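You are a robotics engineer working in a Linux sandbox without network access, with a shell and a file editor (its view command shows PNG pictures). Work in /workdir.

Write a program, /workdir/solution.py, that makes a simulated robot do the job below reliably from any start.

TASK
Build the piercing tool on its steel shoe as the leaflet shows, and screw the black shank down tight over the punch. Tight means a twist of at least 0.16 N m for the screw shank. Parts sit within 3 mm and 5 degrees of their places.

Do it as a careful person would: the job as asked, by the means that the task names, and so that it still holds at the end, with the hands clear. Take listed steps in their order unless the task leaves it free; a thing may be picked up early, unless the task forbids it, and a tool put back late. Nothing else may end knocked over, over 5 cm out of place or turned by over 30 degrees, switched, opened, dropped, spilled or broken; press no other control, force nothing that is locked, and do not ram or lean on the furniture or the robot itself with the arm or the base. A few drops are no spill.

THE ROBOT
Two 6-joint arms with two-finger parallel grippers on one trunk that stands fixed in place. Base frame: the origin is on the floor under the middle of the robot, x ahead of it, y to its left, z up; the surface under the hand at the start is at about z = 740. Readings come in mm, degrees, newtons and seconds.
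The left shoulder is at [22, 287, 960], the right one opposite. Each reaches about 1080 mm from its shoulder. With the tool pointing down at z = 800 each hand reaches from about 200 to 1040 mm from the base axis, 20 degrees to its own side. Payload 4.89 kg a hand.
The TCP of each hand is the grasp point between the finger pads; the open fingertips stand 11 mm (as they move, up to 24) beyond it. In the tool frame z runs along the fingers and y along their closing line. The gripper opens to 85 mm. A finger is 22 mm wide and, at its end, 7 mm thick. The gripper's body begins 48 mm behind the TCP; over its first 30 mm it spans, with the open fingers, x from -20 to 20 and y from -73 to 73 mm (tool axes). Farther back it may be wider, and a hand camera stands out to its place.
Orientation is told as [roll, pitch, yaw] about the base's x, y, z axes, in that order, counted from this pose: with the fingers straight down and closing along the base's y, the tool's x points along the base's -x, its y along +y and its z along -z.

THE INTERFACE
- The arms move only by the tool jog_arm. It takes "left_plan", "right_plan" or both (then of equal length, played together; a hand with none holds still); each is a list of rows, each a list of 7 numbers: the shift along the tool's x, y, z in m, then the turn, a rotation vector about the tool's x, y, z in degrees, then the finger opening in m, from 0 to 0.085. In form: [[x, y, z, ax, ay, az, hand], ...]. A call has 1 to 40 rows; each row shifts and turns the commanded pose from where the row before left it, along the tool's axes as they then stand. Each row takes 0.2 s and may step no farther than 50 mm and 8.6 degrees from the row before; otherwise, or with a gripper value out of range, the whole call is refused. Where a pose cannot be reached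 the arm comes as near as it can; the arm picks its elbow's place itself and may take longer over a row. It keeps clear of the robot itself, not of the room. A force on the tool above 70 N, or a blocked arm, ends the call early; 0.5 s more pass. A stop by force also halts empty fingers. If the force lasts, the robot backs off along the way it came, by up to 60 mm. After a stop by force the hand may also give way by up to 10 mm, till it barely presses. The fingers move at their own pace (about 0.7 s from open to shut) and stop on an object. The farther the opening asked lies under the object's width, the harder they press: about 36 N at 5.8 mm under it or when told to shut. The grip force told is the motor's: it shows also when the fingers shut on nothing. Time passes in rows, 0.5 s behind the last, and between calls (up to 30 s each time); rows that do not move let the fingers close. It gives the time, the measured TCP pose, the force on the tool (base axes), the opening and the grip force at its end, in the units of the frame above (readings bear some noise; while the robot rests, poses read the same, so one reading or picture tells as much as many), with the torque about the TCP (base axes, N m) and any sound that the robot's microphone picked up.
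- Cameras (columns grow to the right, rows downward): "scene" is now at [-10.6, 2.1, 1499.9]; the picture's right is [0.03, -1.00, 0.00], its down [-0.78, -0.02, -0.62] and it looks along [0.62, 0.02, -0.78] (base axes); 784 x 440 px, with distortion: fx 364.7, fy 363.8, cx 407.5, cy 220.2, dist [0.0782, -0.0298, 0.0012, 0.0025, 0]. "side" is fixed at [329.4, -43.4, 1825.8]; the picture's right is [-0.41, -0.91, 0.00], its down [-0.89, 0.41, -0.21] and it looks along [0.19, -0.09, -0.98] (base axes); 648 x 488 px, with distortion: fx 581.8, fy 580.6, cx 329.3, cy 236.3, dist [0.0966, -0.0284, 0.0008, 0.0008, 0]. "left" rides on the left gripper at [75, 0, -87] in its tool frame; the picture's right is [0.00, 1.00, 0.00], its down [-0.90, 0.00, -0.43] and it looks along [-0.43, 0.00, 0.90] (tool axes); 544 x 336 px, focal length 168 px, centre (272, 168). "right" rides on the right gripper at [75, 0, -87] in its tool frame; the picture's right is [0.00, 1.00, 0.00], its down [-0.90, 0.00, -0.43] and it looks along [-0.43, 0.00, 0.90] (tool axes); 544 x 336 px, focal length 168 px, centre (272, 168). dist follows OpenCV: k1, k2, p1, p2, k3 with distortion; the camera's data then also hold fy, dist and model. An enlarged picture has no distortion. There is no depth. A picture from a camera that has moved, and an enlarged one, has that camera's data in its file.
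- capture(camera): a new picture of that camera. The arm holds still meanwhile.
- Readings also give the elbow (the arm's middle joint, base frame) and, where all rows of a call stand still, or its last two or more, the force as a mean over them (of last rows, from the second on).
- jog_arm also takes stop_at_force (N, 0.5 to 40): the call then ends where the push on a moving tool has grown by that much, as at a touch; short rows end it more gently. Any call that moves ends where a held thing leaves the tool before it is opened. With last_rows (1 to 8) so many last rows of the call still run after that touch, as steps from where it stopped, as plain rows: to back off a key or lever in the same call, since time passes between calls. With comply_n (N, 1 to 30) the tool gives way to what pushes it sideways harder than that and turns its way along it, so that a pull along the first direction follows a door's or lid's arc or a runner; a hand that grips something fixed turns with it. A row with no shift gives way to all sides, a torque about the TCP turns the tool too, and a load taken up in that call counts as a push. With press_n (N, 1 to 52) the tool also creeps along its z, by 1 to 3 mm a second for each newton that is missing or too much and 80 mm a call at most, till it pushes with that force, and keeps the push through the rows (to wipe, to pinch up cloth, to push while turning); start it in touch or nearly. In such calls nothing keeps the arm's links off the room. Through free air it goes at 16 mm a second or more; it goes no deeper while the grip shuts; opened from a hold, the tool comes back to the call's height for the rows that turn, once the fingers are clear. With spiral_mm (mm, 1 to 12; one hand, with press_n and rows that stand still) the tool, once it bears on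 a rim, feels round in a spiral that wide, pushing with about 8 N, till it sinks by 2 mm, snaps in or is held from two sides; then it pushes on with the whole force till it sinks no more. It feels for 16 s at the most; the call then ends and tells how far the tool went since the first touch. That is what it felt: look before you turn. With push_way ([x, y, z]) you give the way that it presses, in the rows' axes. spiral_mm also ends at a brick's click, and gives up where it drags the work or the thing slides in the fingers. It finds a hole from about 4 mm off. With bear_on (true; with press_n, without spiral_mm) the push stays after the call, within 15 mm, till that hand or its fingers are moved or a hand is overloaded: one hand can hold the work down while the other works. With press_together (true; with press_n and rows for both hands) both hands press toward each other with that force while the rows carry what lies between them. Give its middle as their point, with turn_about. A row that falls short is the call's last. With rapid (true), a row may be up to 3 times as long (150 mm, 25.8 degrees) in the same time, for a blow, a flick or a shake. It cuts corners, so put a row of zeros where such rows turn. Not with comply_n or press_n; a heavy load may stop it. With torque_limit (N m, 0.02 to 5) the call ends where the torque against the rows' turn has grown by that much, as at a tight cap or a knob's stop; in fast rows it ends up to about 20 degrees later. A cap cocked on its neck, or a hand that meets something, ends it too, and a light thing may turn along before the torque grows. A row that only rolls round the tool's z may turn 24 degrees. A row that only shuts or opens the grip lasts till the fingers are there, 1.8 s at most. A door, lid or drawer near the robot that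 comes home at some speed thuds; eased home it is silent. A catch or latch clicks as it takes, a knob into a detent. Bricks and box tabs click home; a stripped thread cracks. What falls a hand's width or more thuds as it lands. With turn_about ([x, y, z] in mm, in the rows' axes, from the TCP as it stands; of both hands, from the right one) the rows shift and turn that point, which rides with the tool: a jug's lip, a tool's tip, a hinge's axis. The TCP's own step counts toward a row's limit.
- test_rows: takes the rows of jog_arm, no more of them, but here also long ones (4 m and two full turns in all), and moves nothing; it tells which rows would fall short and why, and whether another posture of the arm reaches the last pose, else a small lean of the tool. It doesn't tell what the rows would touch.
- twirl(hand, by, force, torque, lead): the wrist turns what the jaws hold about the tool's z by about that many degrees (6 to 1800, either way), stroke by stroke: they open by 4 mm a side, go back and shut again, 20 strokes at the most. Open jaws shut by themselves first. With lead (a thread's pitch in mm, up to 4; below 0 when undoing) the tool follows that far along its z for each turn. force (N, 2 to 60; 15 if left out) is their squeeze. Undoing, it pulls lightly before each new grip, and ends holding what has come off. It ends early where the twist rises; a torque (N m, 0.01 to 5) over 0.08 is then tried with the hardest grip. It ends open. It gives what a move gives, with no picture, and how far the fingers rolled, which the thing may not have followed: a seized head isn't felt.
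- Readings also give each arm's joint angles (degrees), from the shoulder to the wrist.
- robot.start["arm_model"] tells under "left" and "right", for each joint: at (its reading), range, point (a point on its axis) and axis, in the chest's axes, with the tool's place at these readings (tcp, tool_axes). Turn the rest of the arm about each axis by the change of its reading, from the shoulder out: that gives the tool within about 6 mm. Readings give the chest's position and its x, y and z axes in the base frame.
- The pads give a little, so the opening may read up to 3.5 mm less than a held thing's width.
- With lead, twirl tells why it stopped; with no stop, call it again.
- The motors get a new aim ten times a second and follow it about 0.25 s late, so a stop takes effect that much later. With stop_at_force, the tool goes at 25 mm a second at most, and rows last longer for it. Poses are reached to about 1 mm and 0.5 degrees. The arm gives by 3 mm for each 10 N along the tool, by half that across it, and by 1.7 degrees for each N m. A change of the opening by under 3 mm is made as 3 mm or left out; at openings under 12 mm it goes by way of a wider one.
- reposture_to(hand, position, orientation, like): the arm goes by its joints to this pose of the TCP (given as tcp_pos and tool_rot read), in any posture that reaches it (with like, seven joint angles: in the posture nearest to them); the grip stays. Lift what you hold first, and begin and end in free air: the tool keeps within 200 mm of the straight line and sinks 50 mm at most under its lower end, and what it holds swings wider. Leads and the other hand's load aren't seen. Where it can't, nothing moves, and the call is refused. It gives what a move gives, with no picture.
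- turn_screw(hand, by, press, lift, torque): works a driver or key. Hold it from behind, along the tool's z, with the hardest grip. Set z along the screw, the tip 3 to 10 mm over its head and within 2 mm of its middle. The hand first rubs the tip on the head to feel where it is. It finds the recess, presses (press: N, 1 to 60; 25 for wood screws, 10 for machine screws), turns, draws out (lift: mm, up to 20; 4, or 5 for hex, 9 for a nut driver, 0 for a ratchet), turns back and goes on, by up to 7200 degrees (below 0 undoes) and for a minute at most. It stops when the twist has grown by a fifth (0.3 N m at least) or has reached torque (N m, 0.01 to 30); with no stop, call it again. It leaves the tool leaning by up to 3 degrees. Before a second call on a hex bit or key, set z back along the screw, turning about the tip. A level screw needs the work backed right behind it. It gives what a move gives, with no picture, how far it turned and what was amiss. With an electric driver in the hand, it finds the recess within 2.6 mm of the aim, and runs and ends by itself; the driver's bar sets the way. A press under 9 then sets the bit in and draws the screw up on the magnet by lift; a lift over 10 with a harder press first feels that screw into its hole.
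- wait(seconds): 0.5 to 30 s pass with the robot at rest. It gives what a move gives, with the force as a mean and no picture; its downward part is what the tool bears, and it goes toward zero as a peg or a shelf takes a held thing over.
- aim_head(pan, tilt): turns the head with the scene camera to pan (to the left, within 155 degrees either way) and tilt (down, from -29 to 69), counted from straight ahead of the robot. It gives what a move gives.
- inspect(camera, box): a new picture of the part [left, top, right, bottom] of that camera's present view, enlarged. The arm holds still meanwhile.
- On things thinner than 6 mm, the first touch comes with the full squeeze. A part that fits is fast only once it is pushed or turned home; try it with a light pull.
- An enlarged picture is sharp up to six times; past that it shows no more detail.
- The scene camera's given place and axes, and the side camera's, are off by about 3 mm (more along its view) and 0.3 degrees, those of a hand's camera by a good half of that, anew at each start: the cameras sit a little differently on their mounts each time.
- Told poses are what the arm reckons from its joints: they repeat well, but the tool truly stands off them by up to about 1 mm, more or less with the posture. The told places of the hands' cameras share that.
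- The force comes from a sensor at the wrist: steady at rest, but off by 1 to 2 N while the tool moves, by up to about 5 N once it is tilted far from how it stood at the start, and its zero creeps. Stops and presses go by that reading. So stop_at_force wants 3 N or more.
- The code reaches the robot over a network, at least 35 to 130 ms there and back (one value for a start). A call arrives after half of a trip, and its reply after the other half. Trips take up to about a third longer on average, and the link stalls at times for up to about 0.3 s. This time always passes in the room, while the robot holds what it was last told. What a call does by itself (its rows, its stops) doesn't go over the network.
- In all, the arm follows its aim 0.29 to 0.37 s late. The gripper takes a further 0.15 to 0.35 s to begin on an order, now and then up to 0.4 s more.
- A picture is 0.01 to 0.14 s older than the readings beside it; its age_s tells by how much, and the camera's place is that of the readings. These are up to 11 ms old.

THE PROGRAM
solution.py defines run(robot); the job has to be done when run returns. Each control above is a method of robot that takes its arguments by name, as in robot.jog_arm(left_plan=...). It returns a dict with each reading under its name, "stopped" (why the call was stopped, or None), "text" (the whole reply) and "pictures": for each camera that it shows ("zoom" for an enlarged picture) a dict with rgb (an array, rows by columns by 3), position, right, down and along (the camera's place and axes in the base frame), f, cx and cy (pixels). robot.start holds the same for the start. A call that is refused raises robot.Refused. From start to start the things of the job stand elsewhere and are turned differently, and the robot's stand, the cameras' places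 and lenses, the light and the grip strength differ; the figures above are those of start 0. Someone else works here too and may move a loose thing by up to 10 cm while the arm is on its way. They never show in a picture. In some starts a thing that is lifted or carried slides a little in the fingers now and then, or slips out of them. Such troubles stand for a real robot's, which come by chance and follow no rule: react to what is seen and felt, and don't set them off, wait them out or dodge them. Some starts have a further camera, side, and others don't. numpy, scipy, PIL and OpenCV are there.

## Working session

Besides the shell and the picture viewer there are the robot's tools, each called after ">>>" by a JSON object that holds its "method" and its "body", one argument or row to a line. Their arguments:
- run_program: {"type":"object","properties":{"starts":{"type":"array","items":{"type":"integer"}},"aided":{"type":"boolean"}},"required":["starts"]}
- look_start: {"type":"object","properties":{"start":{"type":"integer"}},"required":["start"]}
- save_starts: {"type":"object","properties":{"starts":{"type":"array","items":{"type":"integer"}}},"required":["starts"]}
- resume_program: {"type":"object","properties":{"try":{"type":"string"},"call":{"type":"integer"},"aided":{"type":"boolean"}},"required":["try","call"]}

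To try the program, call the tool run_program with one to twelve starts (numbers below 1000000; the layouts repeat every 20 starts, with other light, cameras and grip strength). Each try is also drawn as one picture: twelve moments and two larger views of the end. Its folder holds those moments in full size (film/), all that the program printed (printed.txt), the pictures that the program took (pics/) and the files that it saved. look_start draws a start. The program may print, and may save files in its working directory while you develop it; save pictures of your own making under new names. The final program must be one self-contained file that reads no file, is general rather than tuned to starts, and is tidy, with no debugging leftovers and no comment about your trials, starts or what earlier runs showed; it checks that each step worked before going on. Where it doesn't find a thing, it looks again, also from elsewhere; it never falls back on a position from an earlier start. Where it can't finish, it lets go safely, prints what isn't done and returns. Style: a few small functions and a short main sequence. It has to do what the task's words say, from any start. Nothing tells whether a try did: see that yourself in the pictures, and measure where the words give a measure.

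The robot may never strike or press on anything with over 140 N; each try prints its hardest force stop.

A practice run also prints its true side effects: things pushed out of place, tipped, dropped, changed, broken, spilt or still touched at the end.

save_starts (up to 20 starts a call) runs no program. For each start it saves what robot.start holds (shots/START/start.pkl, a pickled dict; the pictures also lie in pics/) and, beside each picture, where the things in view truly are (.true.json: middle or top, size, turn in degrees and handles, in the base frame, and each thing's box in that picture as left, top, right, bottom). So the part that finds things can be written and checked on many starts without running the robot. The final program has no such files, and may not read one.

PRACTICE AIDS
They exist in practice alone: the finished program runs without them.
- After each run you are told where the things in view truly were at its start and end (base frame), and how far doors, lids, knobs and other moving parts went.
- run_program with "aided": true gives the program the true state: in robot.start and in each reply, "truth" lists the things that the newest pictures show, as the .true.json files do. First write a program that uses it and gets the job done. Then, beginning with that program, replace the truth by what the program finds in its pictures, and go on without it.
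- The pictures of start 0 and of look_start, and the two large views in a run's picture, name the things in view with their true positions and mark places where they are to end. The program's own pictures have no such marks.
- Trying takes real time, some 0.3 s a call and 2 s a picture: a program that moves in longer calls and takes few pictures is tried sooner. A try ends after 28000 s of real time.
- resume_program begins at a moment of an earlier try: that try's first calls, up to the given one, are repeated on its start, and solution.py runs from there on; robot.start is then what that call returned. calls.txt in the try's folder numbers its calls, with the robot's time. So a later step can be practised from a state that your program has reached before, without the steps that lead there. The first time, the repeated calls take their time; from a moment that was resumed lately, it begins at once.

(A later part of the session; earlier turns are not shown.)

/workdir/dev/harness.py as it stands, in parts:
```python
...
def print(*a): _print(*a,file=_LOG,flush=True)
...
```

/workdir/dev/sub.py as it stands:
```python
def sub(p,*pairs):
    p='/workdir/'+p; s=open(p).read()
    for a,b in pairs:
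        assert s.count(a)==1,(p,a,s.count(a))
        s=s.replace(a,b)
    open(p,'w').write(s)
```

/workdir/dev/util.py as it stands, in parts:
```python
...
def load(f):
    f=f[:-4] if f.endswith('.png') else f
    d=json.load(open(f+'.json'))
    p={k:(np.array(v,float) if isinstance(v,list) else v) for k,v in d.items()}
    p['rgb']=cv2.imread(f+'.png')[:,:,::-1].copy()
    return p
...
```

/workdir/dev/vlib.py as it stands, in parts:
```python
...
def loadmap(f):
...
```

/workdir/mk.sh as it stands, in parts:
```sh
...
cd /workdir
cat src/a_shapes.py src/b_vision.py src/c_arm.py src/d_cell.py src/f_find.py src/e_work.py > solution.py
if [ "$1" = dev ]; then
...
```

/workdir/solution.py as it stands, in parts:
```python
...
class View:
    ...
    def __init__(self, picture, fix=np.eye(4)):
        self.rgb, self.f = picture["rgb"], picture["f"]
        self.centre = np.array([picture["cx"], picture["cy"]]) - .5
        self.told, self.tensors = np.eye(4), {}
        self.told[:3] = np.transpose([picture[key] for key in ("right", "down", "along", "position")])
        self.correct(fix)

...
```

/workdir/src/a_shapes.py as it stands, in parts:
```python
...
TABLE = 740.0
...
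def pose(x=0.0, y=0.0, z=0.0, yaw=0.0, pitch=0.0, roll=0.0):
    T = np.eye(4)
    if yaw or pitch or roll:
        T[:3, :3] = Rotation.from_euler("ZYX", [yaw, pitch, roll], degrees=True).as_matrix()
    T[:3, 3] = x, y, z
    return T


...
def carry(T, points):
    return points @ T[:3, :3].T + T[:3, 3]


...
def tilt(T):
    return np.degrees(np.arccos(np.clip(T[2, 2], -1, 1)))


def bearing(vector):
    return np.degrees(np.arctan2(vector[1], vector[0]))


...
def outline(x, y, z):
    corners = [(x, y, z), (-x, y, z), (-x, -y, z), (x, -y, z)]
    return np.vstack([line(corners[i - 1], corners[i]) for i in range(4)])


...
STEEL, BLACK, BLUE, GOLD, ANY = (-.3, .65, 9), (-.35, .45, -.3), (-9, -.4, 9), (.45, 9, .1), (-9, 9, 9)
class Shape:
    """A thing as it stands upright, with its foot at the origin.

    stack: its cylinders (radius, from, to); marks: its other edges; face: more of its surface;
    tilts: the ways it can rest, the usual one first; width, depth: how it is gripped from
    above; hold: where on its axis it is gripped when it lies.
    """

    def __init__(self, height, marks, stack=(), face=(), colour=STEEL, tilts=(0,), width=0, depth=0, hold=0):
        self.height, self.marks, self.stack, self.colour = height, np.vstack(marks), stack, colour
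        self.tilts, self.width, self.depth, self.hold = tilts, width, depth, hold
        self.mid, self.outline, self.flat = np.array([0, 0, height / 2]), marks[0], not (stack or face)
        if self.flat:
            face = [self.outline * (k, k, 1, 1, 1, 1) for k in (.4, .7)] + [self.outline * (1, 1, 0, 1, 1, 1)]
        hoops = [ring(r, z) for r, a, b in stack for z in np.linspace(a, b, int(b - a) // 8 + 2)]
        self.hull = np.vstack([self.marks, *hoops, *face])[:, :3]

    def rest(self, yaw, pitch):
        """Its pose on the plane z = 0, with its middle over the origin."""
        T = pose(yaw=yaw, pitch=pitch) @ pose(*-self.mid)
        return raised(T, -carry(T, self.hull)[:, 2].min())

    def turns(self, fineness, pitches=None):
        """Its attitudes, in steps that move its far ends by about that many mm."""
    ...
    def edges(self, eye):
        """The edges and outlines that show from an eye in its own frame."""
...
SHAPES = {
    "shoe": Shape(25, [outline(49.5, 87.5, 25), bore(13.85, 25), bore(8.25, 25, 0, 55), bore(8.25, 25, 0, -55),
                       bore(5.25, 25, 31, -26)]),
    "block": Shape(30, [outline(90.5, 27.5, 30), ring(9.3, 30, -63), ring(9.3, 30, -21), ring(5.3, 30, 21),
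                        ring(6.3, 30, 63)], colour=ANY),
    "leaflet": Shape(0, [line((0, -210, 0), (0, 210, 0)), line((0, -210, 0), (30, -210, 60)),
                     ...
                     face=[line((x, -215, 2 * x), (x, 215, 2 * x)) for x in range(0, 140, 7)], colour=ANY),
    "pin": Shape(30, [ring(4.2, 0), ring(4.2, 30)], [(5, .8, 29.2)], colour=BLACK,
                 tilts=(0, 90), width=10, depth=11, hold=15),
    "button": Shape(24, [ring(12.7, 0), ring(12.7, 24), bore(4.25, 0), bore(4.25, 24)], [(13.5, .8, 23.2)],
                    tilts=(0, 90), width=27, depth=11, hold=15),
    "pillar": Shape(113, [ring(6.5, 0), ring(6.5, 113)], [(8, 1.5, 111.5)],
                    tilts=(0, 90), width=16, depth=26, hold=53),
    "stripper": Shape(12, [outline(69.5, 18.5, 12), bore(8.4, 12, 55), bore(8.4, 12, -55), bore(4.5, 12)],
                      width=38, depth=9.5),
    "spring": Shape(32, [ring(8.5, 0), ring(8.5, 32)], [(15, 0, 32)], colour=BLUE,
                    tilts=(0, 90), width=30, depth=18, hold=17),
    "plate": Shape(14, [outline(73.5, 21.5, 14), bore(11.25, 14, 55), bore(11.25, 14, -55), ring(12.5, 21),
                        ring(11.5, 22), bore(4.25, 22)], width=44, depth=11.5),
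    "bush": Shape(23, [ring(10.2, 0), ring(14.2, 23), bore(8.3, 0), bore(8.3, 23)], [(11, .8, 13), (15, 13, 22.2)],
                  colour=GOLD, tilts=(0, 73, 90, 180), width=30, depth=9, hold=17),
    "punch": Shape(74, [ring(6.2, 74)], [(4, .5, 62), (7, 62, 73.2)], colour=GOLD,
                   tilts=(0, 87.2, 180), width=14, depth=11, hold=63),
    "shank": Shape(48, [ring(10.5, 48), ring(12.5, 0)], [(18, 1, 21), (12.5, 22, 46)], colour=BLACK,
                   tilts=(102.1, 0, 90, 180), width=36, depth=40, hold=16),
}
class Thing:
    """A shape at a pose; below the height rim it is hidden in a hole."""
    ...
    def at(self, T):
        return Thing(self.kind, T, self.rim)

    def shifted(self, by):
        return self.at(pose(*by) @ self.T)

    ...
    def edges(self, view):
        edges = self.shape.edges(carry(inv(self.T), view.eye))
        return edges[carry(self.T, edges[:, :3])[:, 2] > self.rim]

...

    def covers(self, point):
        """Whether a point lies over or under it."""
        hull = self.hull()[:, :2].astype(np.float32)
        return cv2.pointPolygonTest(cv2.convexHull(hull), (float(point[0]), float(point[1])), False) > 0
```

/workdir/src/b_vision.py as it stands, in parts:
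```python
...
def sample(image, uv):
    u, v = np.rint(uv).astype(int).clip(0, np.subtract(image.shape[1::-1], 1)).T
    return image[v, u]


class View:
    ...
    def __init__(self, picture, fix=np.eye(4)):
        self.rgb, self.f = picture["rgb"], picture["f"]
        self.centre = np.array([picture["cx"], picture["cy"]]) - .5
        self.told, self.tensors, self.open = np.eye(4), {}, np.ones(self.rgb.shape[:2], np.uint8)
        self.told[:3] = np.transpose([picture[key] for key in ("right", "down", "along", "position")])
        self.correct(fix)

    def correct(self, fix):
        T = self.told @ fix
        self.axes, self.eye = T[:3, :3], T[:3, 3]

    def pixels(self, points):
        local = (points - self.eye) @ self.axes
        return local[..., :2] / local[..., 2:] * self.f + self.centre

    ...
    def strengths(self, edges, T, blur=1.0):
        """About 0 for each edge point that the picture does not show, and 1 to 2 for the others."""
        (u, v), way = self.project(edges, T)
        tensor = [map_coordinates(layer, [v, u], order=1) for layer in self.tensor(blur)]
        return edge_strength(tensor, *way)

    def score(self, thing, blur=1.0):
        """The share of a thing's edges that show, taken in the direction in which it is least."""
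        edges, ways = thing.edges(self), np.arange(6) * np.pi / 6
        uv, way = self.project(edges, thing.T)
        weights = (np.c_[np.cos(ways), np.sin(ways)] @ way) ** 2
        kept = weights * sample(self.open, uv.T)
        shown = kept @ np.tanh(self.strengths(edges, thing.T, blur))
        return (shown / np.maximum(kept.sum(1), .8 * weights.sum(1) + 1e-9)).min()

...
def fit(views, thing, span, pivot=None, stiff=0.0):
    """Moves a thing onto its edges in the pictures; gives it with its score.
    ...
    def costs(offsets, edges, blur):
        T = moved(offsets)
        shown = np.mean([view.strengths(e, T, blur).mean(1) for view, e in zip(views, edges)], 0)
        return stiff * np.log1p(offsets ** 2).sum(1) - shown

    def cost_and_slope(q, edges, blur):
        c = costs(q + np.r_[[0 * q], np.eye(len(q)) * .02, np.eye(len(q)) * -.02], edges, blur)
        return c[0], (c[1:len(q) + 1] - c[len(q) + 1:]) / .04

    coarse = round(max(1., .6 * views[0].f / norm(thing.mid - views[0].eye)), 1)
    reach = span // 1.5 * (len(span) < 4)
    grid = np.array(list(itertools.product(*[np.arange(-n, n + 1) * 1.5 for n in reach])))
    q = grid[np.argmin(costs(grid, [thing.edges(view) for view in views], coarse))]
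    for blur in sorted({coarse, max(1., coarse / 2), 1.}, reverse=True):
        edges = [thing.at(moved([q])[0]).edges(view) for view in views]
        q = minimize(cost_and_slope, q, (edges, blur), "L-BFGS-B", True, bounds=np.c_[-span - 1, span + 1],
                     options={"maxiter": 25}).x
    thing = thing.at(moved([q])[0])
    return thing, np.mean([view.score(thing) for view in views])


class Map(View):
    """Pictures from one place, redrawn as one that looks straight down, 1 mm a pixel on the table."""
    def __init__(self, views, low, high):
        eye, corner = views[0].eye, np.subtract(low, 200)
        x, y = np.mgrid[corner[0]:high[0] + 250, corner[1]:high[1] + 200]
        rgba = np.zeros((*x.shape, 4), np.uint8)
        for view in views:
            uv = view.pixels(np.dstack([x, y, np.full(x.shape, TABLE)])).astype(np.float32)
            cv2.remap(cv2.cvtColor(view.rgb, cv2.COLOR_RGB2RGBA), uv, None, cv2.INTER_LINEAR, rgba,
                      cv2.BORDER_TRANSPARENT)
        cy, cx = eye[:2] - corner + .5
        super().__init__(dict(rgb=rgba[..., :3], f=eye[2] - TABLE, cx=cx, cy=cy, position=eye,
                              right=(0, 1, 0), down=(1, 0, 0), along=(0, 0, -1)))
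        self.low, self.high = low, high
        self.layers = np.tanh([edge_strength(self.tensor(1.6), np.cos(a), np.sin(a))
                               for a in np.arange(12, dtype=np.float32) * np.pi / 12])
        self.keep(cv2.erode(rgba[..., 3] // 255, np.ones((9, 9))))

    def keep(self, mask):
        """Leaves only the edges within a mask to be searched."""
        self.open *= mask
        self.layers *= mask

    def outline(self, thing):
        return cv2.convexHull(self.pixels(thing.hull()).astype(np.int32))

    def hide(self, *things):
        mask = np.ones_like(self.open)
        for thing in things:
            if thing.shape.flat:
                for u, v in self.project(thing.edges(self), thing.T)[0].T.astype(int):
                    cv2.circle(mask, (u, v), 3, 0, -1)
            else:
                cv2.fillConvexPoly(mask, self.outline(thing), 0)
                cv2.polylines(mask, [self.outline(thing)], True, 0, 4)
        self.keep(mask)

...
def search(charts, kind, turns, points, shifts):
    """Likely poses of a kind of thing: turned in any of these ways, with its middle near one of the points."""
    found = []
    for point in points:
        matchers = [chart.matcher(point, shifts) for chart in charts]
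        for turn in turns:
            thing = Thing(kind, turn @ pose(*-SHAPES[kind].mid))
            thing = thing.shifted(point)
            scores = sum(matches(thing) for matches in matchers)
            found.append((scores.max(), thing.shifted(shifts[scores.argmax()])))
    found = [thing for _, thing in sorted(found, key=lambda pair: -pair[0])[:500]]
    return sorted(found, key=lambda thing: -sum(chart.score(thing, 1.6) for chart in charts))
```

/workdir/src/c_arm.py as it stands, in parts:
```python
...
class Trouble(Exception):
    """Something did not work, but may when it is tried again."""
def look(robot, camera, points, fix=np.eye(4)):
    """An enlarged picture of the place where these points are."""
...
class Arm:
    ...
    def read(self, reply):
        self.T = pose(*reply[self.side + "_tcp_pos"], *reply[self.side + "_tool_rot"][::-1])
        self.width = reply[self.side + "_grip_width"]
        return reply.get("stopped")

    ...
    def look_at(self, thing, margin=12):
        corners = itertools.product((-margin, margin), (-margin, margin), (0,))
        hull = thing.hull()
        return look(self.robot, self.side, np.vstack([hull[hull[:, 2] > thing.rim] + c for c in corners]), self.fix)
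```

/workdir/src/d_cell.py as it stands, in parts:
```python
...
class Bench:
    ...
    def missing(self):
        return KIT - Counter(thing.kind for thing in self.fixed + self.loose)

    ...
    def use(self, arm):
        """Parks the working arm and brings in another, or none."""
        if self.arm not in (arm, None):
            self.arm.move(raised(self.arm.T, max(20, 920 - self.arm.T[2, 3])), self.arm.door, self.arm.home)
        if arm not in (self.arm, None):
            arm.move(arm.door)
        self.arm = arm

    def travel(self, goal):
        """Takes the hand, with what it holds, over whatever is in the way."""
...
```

```bash
cd /workdir; grep -B7 -A3 -E "held thing left" runs/013_start25/printed.txt | cut -c1-170; grep -B4 -E "held thing left" runs/010_start{14,6,7}/printed.txt -h | cut -c1-130
```

```text
  FIT#168 is_seated spring 0.66 [ 734.1 -180.   790.5   -0.1    0.     0. ] moved=[-0.6  0.5 -0.5] err=[-0.1  1.   0.5] tilt=0
===== spring #168
   #171 r t=302 build_in>build_in>pick>approach>travel>move p=[720.4, 138.0, 823.3] r=[0.1, -0.2, 45.0] F=[-0.1, -0.4, 0.6] w=45.4 
  FIT#173 approach spring 0.83 [724.1 138.7 740.    0.    0.    0. ] moved=[2.1 0.8 0. ] err=[-0.1  0.3  0. ] tilt=0
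   #174 r t=304 build_in>build_in>pick>move p=[725.1, 138.6, 800.7] r=[0.1, -0.2, 45.0] F=[-0.2, -0.1, 0.6] w=45.4 
   #175 r t=306 build_in>build_in>pick>move p=[724.4, 138.5, 777.6] r=[-0.2, 0.2, 45.0] F=[0.0, -0.1, 0.7] w=45.4 
   #176 r t=308 build_in>build_in>pick>fingers p=[724.4, 138.5, 777.6] r=[-0.2, 0.2, 45.0] F=[0.0, -0.6, 0.9] w=29.9 
   #177 r t=310 build_in>build_in>pick>move p=[724.5, 138.6, 808.0] r=[-0.2, 0.2, 45.0] F=[-0.2, 0.1, -0.1] w=0.0 STOP5 (right hand): the held thing left the tool; the co
the spring has slipped out of the fingers
TROUBLE <run_path>.Trouble: the spring has slipped out of the fingers
   #178 r t=311 recover>recover>move p=[724.6, 138.7, 848.3] r=[-0.2, 0.2, 45.0] F=[-0.2, 0.3, -0.2] w=0.0 
--
===== shank #307
   #309 r t=525 build_in>build_in>pick>approach>travel>move p=[559.4, -190.2, 816.4] r=[-0.4, -40.1, 90.3] F=[0.5, -1.8, 1.5] w=50.4 
  FIT#311 approach shank 0.71 [ 562.9 -128.1  761.9   88.    78.1  180. ] moved=[ 2.1 -1.6  0. ] err=[-0.1  1.6  0. ] tilt=102
   #312 r t=527 build_in>build_in>pick>move p=[561.3, -177.6, 799.8] r=[0.4, -39.5, 87.7] F=[1.3, -2.1, 1.0] w=50.4 
   #313 r t=530 build_in>build_in>pick>move p=[562.3, -152.1, 768.4] r=[-0.1, -39.9, 88.0] F=[1.1, -2.0, 1.3] w=50.4 
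   #314 r t=532 build_in>build_in>pick>fingers p=[562.4, -152.1, 768.5] r=[-0.1, -39.9, 88.0] F=[1.1, -2.3, 1.2] w=36.0 
   #315 r t=533 build_in>build_in>pick>move p=[562.2, -152.0, 799.0] r=[-0.1, -39.9, 88.0] F=[1.2, -1.6, -1.6] w=36.0 
   #317 r t=538 build_in>build_in>set_down>bring>travel>move p=[561.1, -158.9, 797.9] r=[0.3, 30.2, -33.5] F=[0.1, -2.0, 0.0] w=6.1 STOP22 (right hand): the held thing le
the arm was stopped on its way
TROUBLE <run_path>.Trouble: the arm was stopped on its way
   #319 r t=542 recover>recover>set_down>bring>travel>move p=[559.5, -161.2, 790.3] r=[-0.2, 62.0, -90.2] F=[1.0, -2.4, 1.7] w=0.0 
   r t=344.9 p=[492.7, -427.2, 778.8] r=[0.2, 0.2, -0.1] F=[-1.5, -0.1, -0.5] T=[0.0, -0.21, -0.01] w=44.9 g=0.1  
   r t=346.9 p=[492.6, -427.1, 779.0] r=[0.2, 0.2, -0.1] F=[-1.3, -0.4, -0.3] T=[0.04, -0.16, 0.01] w=30.0 g=37.6  
   r t=348.6 p=[492.5, -427.0, 808.6] r=[0.2, 0.2, -0.1] F=[-1.6, -1.1, -1.2] T=[0.16, -0.22, -0.01] w=30.0 g=38.1  
  yaw 0 clear 12.4 dist 623
   r t=350.2 p=[552.8, -321.8, 869.8] r=[-0.3, 0.2, 0.4] F=[-0.2, -0.7, -0.8] T=[0.1, -0.03, 0.01] w=0.0 g=27.6 stopped in row 5 (
--
   r t=436.5 p=[779.4, -389.7, 807.2] r=[-0.2, 0.0, -37.2] F=[-0.5, -0.7, -0.7] T=[0.11, -0.04, 0.02] w=50.4 g=0.0  
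   r t=439.1 p=[779.3, -389.5, 771.6] r=[0.0, -0.2, -37.6] F=[-0.5, -0.6, -0.7] T=[0.08, -0.07, 0.01] w=50.4 g=0.0  
   r t=440.6 p=[779.3, -389.5, 771.6] r=[0.0, -0.2, -37.6] F=[-0.5, -0.7, -0.5] T=[0.1, -0.09, 0.0] w=36.0 g=37.9  
   r t=442.3 p=[779.2, -389.7, 801.1] r=[0.0, -0.2, -37.6] F=[-0.4, -0.7, -3.3] T=[0.08, -0.07, -0.01] w=36.0 g=37.7  
   r t=444.1 p=[669.4, -300.1, 899.0] r=[0.2, -0.2, -56.0] F=[-0.8, -1.0, -0.5] T=[0.13, -0.08, -0.01] w=0.0 g=27.6 stopped in row
--
   l t=365.4 p=[695.8, -90.3, 807.3] r=[-0.3, 0.0, 26.2] F=[0.3, -0.1, 0.8] T=[0.01, 0.05, 0.01] w=49.6 g=0.0  
   l t=368.0 p=[695.3, -91.0, 771.4] r=[-0.3, -0.1, 26.2] F=[0.2, -0.3, 1.3] T=[0.02, 0.05, 0.02] w=49.6 g=0.0  
   l t=370.0 p=[695.1, -90.9, 771.3] r=[-0.1, 0.2, 26.2] F=[-0.4, -0.1, 1.0] T=[-0.01, -0.05, 0.01] w=36.0 g=21.9  
   l t=371.7 p=[695.3, -91.1, 801.3] r=[-0.1, 0.2, 26.2] F=[0.5, -0.5, -1.9] T=[0.08, 0.06, 0.0] w=36.0 g=21.5  
   l t=373.1 p=[684.9, -80.4, 899.2] r=[0.0, 0.1, 29.3] F=[-0.2, -0.6, 0.5] T=[0.1, -0.01, 0.02] w=0.0 g=15.7 stopped in row 4 (le
--
   l t=69.1 p=[786.4, 104.5, 803.6] r=[-0.2, 0.3, 59.6] F=[-0.1, 0.2, 0.5] T=[-0.03, -0.02, 0.01] w=24.4 g=0.0  
   l t=70.6 p=[786.5, 104.4, 803.7] r=[-0.3, 0.3, 59.6] F=[0.0, 0.0, 0.3] T=[-0.01, -0.01, 0.01] w=10.0 g=29.8  
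   l t=72.4 p=[786.7, 104.1, 833.4] r=[-0.3, 0.3, 59.6] F=[-0.8, 0.0, -0.4] T=[0.0, -0.1, 0.0] w=10.0 g=29.8  
  yaw 0 clear 83.5 dist 799
   l t=75.2 p=[713.2, -20.9, 837.5] r=[0.1, 0.4, 23.5] F=[-0.4, -0.1, -0.5] T=[0.0, -0.05, 0.0] w=0.0 g=21.7 stopped in row 10 (le
--
   l t=96.8 p=[717.6, 300.6, 778.1] r=[-0.2, 0.3, 0.0] F=[-0.3, -0.1, 0.7] T=[0.0, -0.04, 0.01] w=40.8 g=0.0  
   l t=98.1 p=[717.6, 300.5, 778.0] r=[-0.3, 0.3, 0.0] F=[-0.1, -0.1, 0.8] T=[0.0, -0.01, 0.0] w=27.1 g=29.8  
   l t=99.9 p=[717.1, 300.4, 808.1] r=[-0.2, 0.3, 0.0] F=[-0.3, 0.2, -1.3] T=[-0.02, -0.04, -0.02] w=27.1 g=29.1  
  yaw 0 clear 99.0 dist 758
   l t=102.7 p=[666.5, 65.6, 860.0] r=[0.0, 0.3, 0.0] F=[0.3, -0.1, -0.1] T=[0.01, 0.04, 0.0] w=0.0 g=19.5 stopped in row 11 (left
```

```bash
cd /workdir; grep -h -E "twirl|tighten" runs/014_start28/log.txt runs/013_start25/printed.txt | cut -c1-260; grep -h -i "twirl" runs/010_start1/calls.txt | head -3 | cut -c1-300; cat > /tmp/t.py <<'E'
exec(open('dev/vlib.py').read())
m,d=loadmap('runs/014_start26/map0224.pkl')
fs=sorted(glob.glob('runs/014_start26/map*.pkl')); f0=next(f for f in fs if len(pickle.load(open(f,'rb'))['views'])==4); print(f0)
m0,_=loadmap(f0)
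a,b=(cv2.GaussianBlur(np.log(x.rgb.astype(np.float32)+20),(0,0),1.5) for x in (m,m0))
g=np.abs(a-b).max(2); print(np.percentile(g[m.open>0],[50,90,99]))
o=m.rgb[:,:,::-1].copy(); k=cv2.dilate((g>.1).astype(np.uint8),np.ones((7,7))); o[k==0]//=3
cv2.imwrite('/tmp/m.png',o[::-1,::-1][100:-150,150:-150])
E
python3 /tmp/t.py
```

```text
   #466 r t=973 tighten p=[685.0, -74.8, 871.2] r=[-0.5, -0.5, -130.2] F=[-0.3, -0.1, -0.6] w=54.3 
   #467 r t=997 tighten p=[685.3, -74.8, 871.2] r=[0.6, 0.2, 56.9] F=[-0.2, 0.3, -0.6] w=54.3 the twist at the wrist rose to the torque asked for
   #366 r t=687 build_in>build_in>tighten p=[735.2, -125.6, 868.1] r=[-0.5, -0.2, -140.4] F=[-0.7, -0.2, 0.1] w=54.4 
   #367 r t=711 build_in>build_in>tighten p=[735.1, -125.7, 868.3] r=[0.3, -0.3, 56.8] F=[-0.3, -0.2, -0.4] w=54.4 the twist at the wrist rose to the torque asked for
245 528.6 s twirl
246 552.9 s twirl
runs/014_start26/map0065.pkl
[0.00822592 0.02043772 0.11065052]
```

View /tmp/m.png

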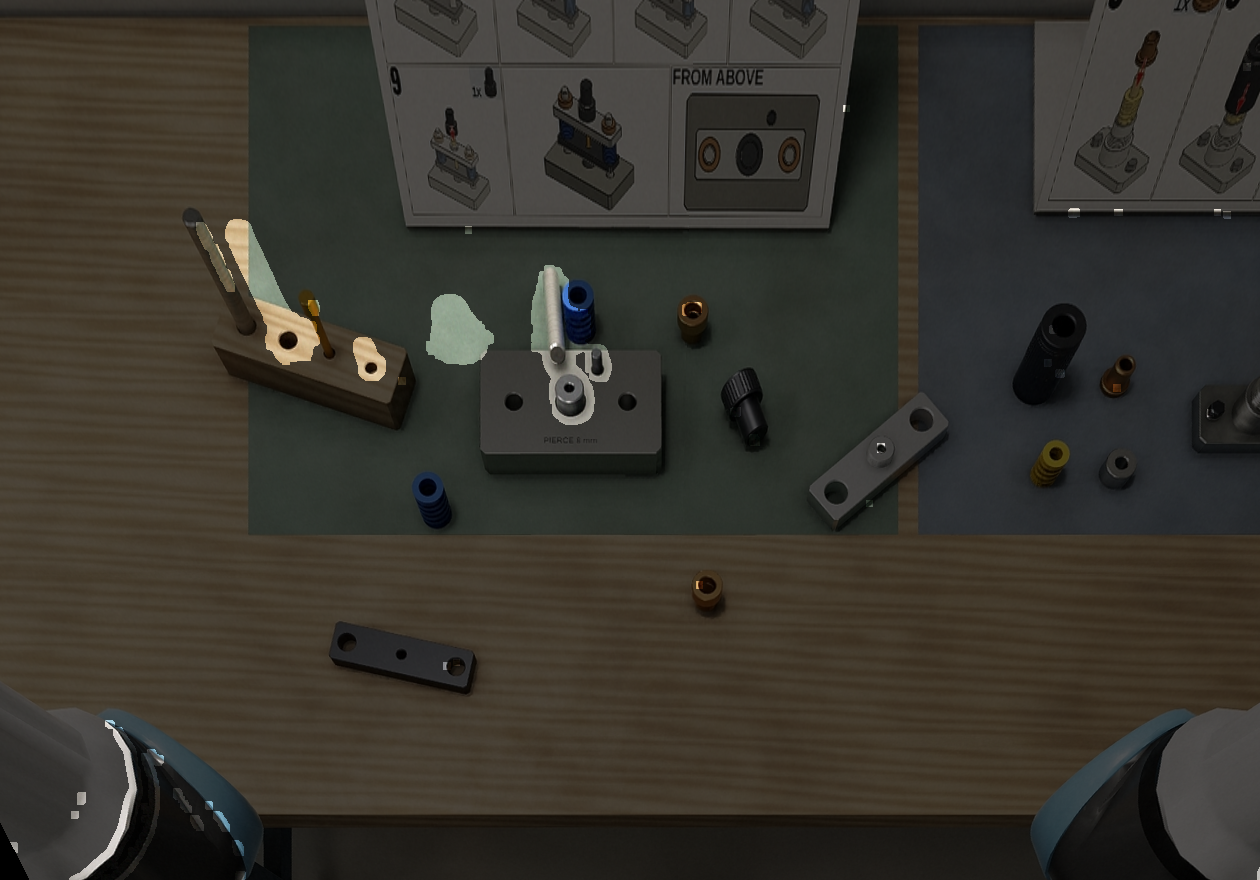

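```bash
cd /workdir; cat dev/sub.py; cat > /tmp/e.py <<'E'
exec(open('dev/sub.py').read())
sub('src/b_vision.py',
('''        self.told, self.tensors, self.open = np.eye(4), {}, np.ones(self.rgb.shape[:2], np.uint8)
''','''        self.told, self.tensors = np.eye(4), {}
'''),
('''    def score(self, thing, blur=1.0):''','''    def score(self, thing, blur=1.0, mask=None):'''),
('''        kept = weights * sample(self.open, uv.T)
''','''        kept = weights if mask is None else weights * sample(mask, uv.T)
'''),
('''        self.low, self.high = low, high
        self.layers''','''        self.low, self.high, self.open = low, high, np.ones(x.shape, np.uint8)
        self.layers'''),
('''    def outline(self, thing):
        return cv2.convexHull(self.pixels(thing.hull()).astype(np.int32))

''','''    def keep_changes(self, before):
        """Leaves only what differs from an earlier map, or was hidden there."""
        now, then = (cv2.GaussianBlur(np.log(m.rgb.astype(np.float32) + 20), (0, 0), 1.5) for m in (self, before))
        changed = (abs(now - then).max(2) > .08) | (before.open == 0)
        self.keep(cv2.dilate(changed.astype(np.uint8), np.ones((7, 7))))

'''),
('''                cv2.fillConvexPoly(mask, self.outline(thing), 0)
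                cv2.polylines(mask, [self.outline(thing)], True, 0, 4)
''','''                border = cv2.convexHull(self.pixels(thing.hull()).astype(np.int32))
                cv2.fillConvexPoly(mask, border, 0)
                cv2.polylines(mask, [border], True, 0, 3)
'''),
('''            thing = Thing(kind, turn @ pose(*-SHAPES[kind].mid))
            thing = thing.shifted(point)
''','''            thing = Thing(kind, pose(*point) @ turn @ pose(*-SHAPES[kind].mid))
'''),
('''-sum(chart.score(thing, 1.6) for chart in charts))
''','''-sum(chart.score(thing, 1.6, chart.open) for chart in charts))


def scan(chart, kind, pitches=None):
    """Likely poses of a kind of thing anywhere on a map: resting at these pitches, or else turned any way."""
    shape, shifts = SHAPES[kind], grid(40, 40, 0)
    level = TABLE + (carry(shape.rest(0, pitches[0]), shape.mid)[2] if pitches else 18)
    points = itertools.product(*[np.arange(a + 40, b + 30, 80) for a, b in zip(chart.low, chart.high)], [level])
    points = [point for point in np.array(list(points)) if sample(chart.open, chart.pixels(point + shifts)).any()]
    return search([chart], kind, shape.turns(3 if pitches else 6, pitches), points, shifts)
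'''),
('''    reach = span // 1.5 * (len(span) < 4)
    grid = np.array(list(itertools.product(*[np.arange(-n, n + 1) * 1.5 for n in reach])))
    q = grid[np.argmin(costs(grid, [thing.edges(view) for view in views], coarse))]
''','''    starts = grid(*span * (len(span) < 4), step=1.5)
    q = starts[np.argmin(costs(starts, [thing.edges(view) for view in views], coarse))]
'''),
)
sub('src/a_shapes.py',
('''def bearing(vector):''','''def grid(*spans, step=2.0):
    return np.array(list(itertools.product(*[np.arange(-(n // step), n // step + 1) * step for n in spans])))


def bearing(vector):'''),
('''        if self.flat:
            face = [self.outline * (k, k, 1, 1, 1, 1) for k in (.4, .7)] + [self.outline * (1, 1, 0, 1, 1, 1)]
''','''        self.half = self.outline[:, :2].max(0)
        if self.flat:
            face = [np.pad(grid(*self.half, 0, step=12) + 2 * self.mid, ((0, 0), (0, 3))),
                    self.outline * (1, 1, 0, 1, 1, 1)]
'''),
('''    def covers(self, point):
        """Whether a point lies over or under it."""
        hull = self.hull()[:, :2].astype(np.float32)
        return cv2.pointPolygonTest(cv2.convexHull(hull), (float(point[0]), float(point[1])), False) > 0

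''','''    def alike(self):
        """Its poses that look the same; of a round thing that leans, those in which its y axis is level."""
        ways = [self.T, self.T @ pose(z=self.shape.height, pitch=180)][:2 if len(self.shape.stack) == 1 else 1]
        if self.shape.flat or abs(self.T[2, 2]) > .995:
            return [self.at(T @ pose(yaw=yaw)) for T in ways for yaw in range(0, 360, 180 if self.shape.flat else 15)]
        return [self.at(T @ pose(yaw=bearing(T[2]) + yaw)) for T in ways for yaw in (0, 180)]

'''),
('''    tilts: the ways it can rest, the usual one first; width, depth: how it is gripped from
    above; hold: where on its axis it is gripped when it lies.
''','''    laid, lying: its tilt as it is laid out, and when it lies; width, depth: how it is gripped
    from its top; hold: where on its axis it is gripped to stand it up.
'''),
('''colour=STEEL, tilts=(0,), width=0, depth=0, hold=0):''','''colour=STEEL, laid=0, lying=90, width=0, depth=0, hold=15):'''),
('''self.tilts, self.width, self.depth, self.hold = tilts, width, depth, hold''','''self.laid, self.lying, self.width, self.depth, self.hold = laid, lying, width, depth, hold'''),
(''' colour=BLACK,
                 tilts=(0, 90), width=10, depth=11, hold=15),''',''' colour=BLACK, width=10, depth=11),'''),
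('''tilts=(0, 90), width=27, depth=11, hold=15),''','''width=27, depth=11),'''),
(''',
                    tilts=(0, 90), width=16, depth=26, hold=53),''',''', width=16, depth=26, hold=53),'''),
(''',
                    tilts=(0, 90), width=30, depth=18, hold=17),''',''', width=30, depth=18, hold=17),'''),
('''tilts=(0, 73, 90, 180), ''',''),
('''tilts=(0, 87.2, 180), ''','lying=87, '),
('''tilts=(102.1, 0, 90, 180), ''','laid=102.1, lying=102, '),
)
E
python3 /tmp/e.py
cat > src/f_find.py <<'E'

# ---------------------------------------------------------------- finding things

KIT = Counter(block=1, plate=1, stripper=1, shank=1, spring=2, bush=2, button=1, pillar=2, punch=1, pin=1)
SLOTS = {"pillar": ((-63, -21, 21, 63), 6), "punch": ((-21, 21), 6), "pin": ((-63, 63), 20)}  # in the block


def corners(low, high):
    return list(itertools.product(*zip(low, high), (TABLE, TABLE + 60)))


def head_map(bench):
    bench.use(None)
    tiles = [corners((x, y), (x + 370, y + 620)) for x in (250, 590) for y in (-600, -20)]
    chart = Map([look(bench.robot, "scene", tile) for tile in tiles], (280, -560), (960, 600))
    chart.eye += bench.offset
    return chart


def hand_map(bench, hand, span):
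    """A map, and the picture that it is drawn from, of what lies under a pose of the hand."""
    bench.travel(hand)
    low, high = hand[:2, 3] - span, hand[:2, 3] + span
    view = look(bench.robot, bench.arm.side, corners(low, high), bench.arm.fix)
    return Map([view], low, high), view


def maps(bench):
    """Maps of the whole table: from the head, and then from the hands."""
    yield head_map(bench)
    for y, x in itertools.product((0, 320, -320), (760, 460)):
        bench.use(bench.arms[y < 0])
        yield hand_map(bench, pose(x, y, 1030), 200)[0]


def guesses(bench, chart, kind, seat=None):
    """Scored poses of a part as it is laid out; given a seat, also of one that has fallen or is stuck over that."""
    expected, found = [], [] if kind in SLOTS else [scan(chart, kind, [SHAPES[kind].laid])]
    if kind in SLOTS:
        places, z = SLOTS[kind]
        expected += [Thing(kind, block.T @ pose(x, 0, z), TABLE + 30)
                     for block in bench.loose if block.kind == "block" for x in places]
    if seat:
        found.append(scan(chart, kind))
        expected += [seat.shifted((0, 0, z)) for z in np.arange(0, TABLE + 125 - seat.T[2, 3], 3) if seat.kind == kind]
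    fits = [fit([chart], thing, (3, 3, 0, 0, 0, 0)) for thing in expected]
    for things in found:
        for thing in apart((thing for thing in things if bench.is_new(thing, chart)), 6, 8):
            thing, _ = fit([chart], thing, (1.5, 1.5, 0, 3, 0, 0))
            fits.append((thing, chart.score(thing, 1., chart.open)))
    return sorted((pair for pair in fits if bench.is_new(pair[0], chart)), key=lambda pair: -pair[1])


def apart(things, distance, count, taken=()):
    """The first few things that lie that far from each other and from those already taken."""
    chosen = []
    for thing in things:
        if all(norm((thing.mid - other.mid)[:2]) > distance for other in (*taken, *chosen)):
            chosen.append(thing)
        if len(chosen) == count:
            break
    return chosen


def examine(bench, guess, eye):
    """Looks from three sides at a part that was glimpsed from an eye; gives it as it truly lies, or None."""
    points = [eye + (guess.mid - eye) * (z - eye[2]) / (guess.mid - eye)[2] for z in TABLE + np.arange(12, 120, 24)]
    x, y, _ = guess.mid if guess.mid[2] > TABLE + 25 else points[1]
    bench.use(bench.nearest((x, y))[0])
    charts, views = zip(*[hand_map(bench, pose(x, y, 940, yaw), 110) for yaw in (-100, 0, 100)])
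    fits = [fit(views, guess, (6, 6, 3, 0, 0, 0))]
    if fits[0][1] < .55:
        for chart in charts:
            chart.hide(*bench.fixed, *bench.loose)
        found = search(charts, guess.kind, guess.shape.turns(4), points, grid(16, 16, 12))
        fits += [(thing, 0) for thing in found[:3] + apart(found, 4, 4, found[:1])]
    fits = [fit(views, thing, (3, 3, 3, 8, 8, 8)) for thing, _ in fits]
    fits = [pair for pair in fits if pair[1] > .33 and sum(bench.is_new(pair[0], view) for view in views) > 1]
    if fits:
        part = max(fits, key=lambda pair: pair[1])[0]
        upright = pose(*part.mid, bearing(part.T[:, 0])) @ pose(*-part.shape.mid)
        return part.at(upright) if tilt(part.T) < (2 if part.shape.flat else 5) else part


def take_stock(bench):
    """Notes the parts that plainly lie as they are laid out."""
    chart = bench.first_map = head_map(bench)
    chart.hide(*bench.fixed)
    for kind in bench.missing().elements():
        for thing, score in guesses(bench, chart, kind)[:1]:
            if score > .45:
                bench.loose.append(thing)
                chart.hide(thing)


def survey(bench, seat):
    """Checks the known parts and seeks the missing ones, first where the table has changed."""
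    changes, tried = head_map(bench), {kind: [] for kind in KIT}
    changes.keep_changes(bench.first_map)
    for thing in list(bench.loose):
        if fit([changes], thing, (3, 3, 0, 0, 0, 0))[1] < .3:
            bench.loose.remove(thing)
            bench.loose += filter(None, [examine(bench, thing, changes.eye)])
    for chart in itertools.chain([changes], maps(bench)):
        chart.hide(*bench.fixed, *bench.loose)
        for kind in bench.missing().elements():
            likely = [thing for thing, score in guesses(bench, chart, kind, seat) if score > .25]
            for guess in apart(likely, 15, 2, tried[kind]):
                tried[kind].append(guess)
                part = examine(bench, guess, chart.eye)
                if part:
                    bench.loose.append(part)
                    chart.hide(part)
                    break
        if not bench.missing():
            return


def find(bench, seat):
    """A loose part for this seat."""
    if bench.missing():
        survey(bench, seat)
    parts = [thing for thing in bench.loose if thing.kind == seat.kind]
    if not parts:
        raise Trouble(f"the {seat.kind} is not to be seen")
    return min(parts, key=lambda part: norm((part.mid - seat.mid)[:2]))


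def find_shoe(bench):
    """Finds the shoe and the leaflet behind it, and measures the shoe with both hands' cameras."""
    for chart in maps(bench):
        shoe, score = fit([chart], scan(chart, "shoe", [0])[0], (1.5, 1.5, 0, 3, 0, 0))
        if score > .5:
            break
    else:
        raise Trouble("the shoe is not to be seen")
    behind = np.array([shoe.mid[0] + 210, shoe.mid[1], TABLE])
    leaflet = search([chart], "leaflet", [pose(yaw=yaw / 2) for yaw in range(-20, 21)], [behind], grid(40, 120, 0))[0]
    bench.fixed = [shoe, leaflet]
    for arm in bench.arms[::-1]:
        bench.use(arm)
        calibrate(bench, shoe)
    bench.offset += (bench.arm.shoe - shoe.T)[:3, 3]
    bench.fixed[0] = shoe.at(bench.arm.shoe)


def calibrate(bench, shoe):
    """Measures the shoe, and how the hand's camera truly sits, from three views of the shoe."""
    arm, views = bench.arm, []
    for place in ((0, 0, 130, 0), (0, -25, 80, -80), (0, 25, 80, 80)):
        bench.travel(shoe.T @ pose(*place))
        views.append(arm.look_at(shoe))
        if len(views) == 1:
            shoe, _ = fit(views, shoe, (12, 12, 0, 3, 0, 0))

    def unpack(q):
        return pose(*q[:3], *q[3:6] / 3), shoe.T @ pose(q[6], q[7], 0, q[8])

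    def cost(q, blur):
        fix, T = unpack(q)
        for view in views:
            view.correct(fix)
        return (.002 * q[:3] @ q[:3] + .02 * q[3:6] @ q[3:6]
                - sum(view.strengths(shoe.shape.marks, T, blur).mean() for view in views))

    q = np.zeros(9)
    for blur in (6., 3., 1.5, 1.):
        q = minimize(cost, q, (blur,), "L-BFGS-B", options={"eps": .01, "maxiter": 40}).x
    if cost(q, 1.) > -3:
        raise Trouble("the shoe is not where it was seen")
    arm.fix, arm.shoe = unpack(q)
E
```

```text
def sub(p,*pairs):
    p='/workdir/'+p; s=open(p).read()
    for a,b in pairs:
        assert s.count(a)==1,(p,a,s.count(a))
        s=s.replace(a,b)
    open(p,'w').write(s)
```

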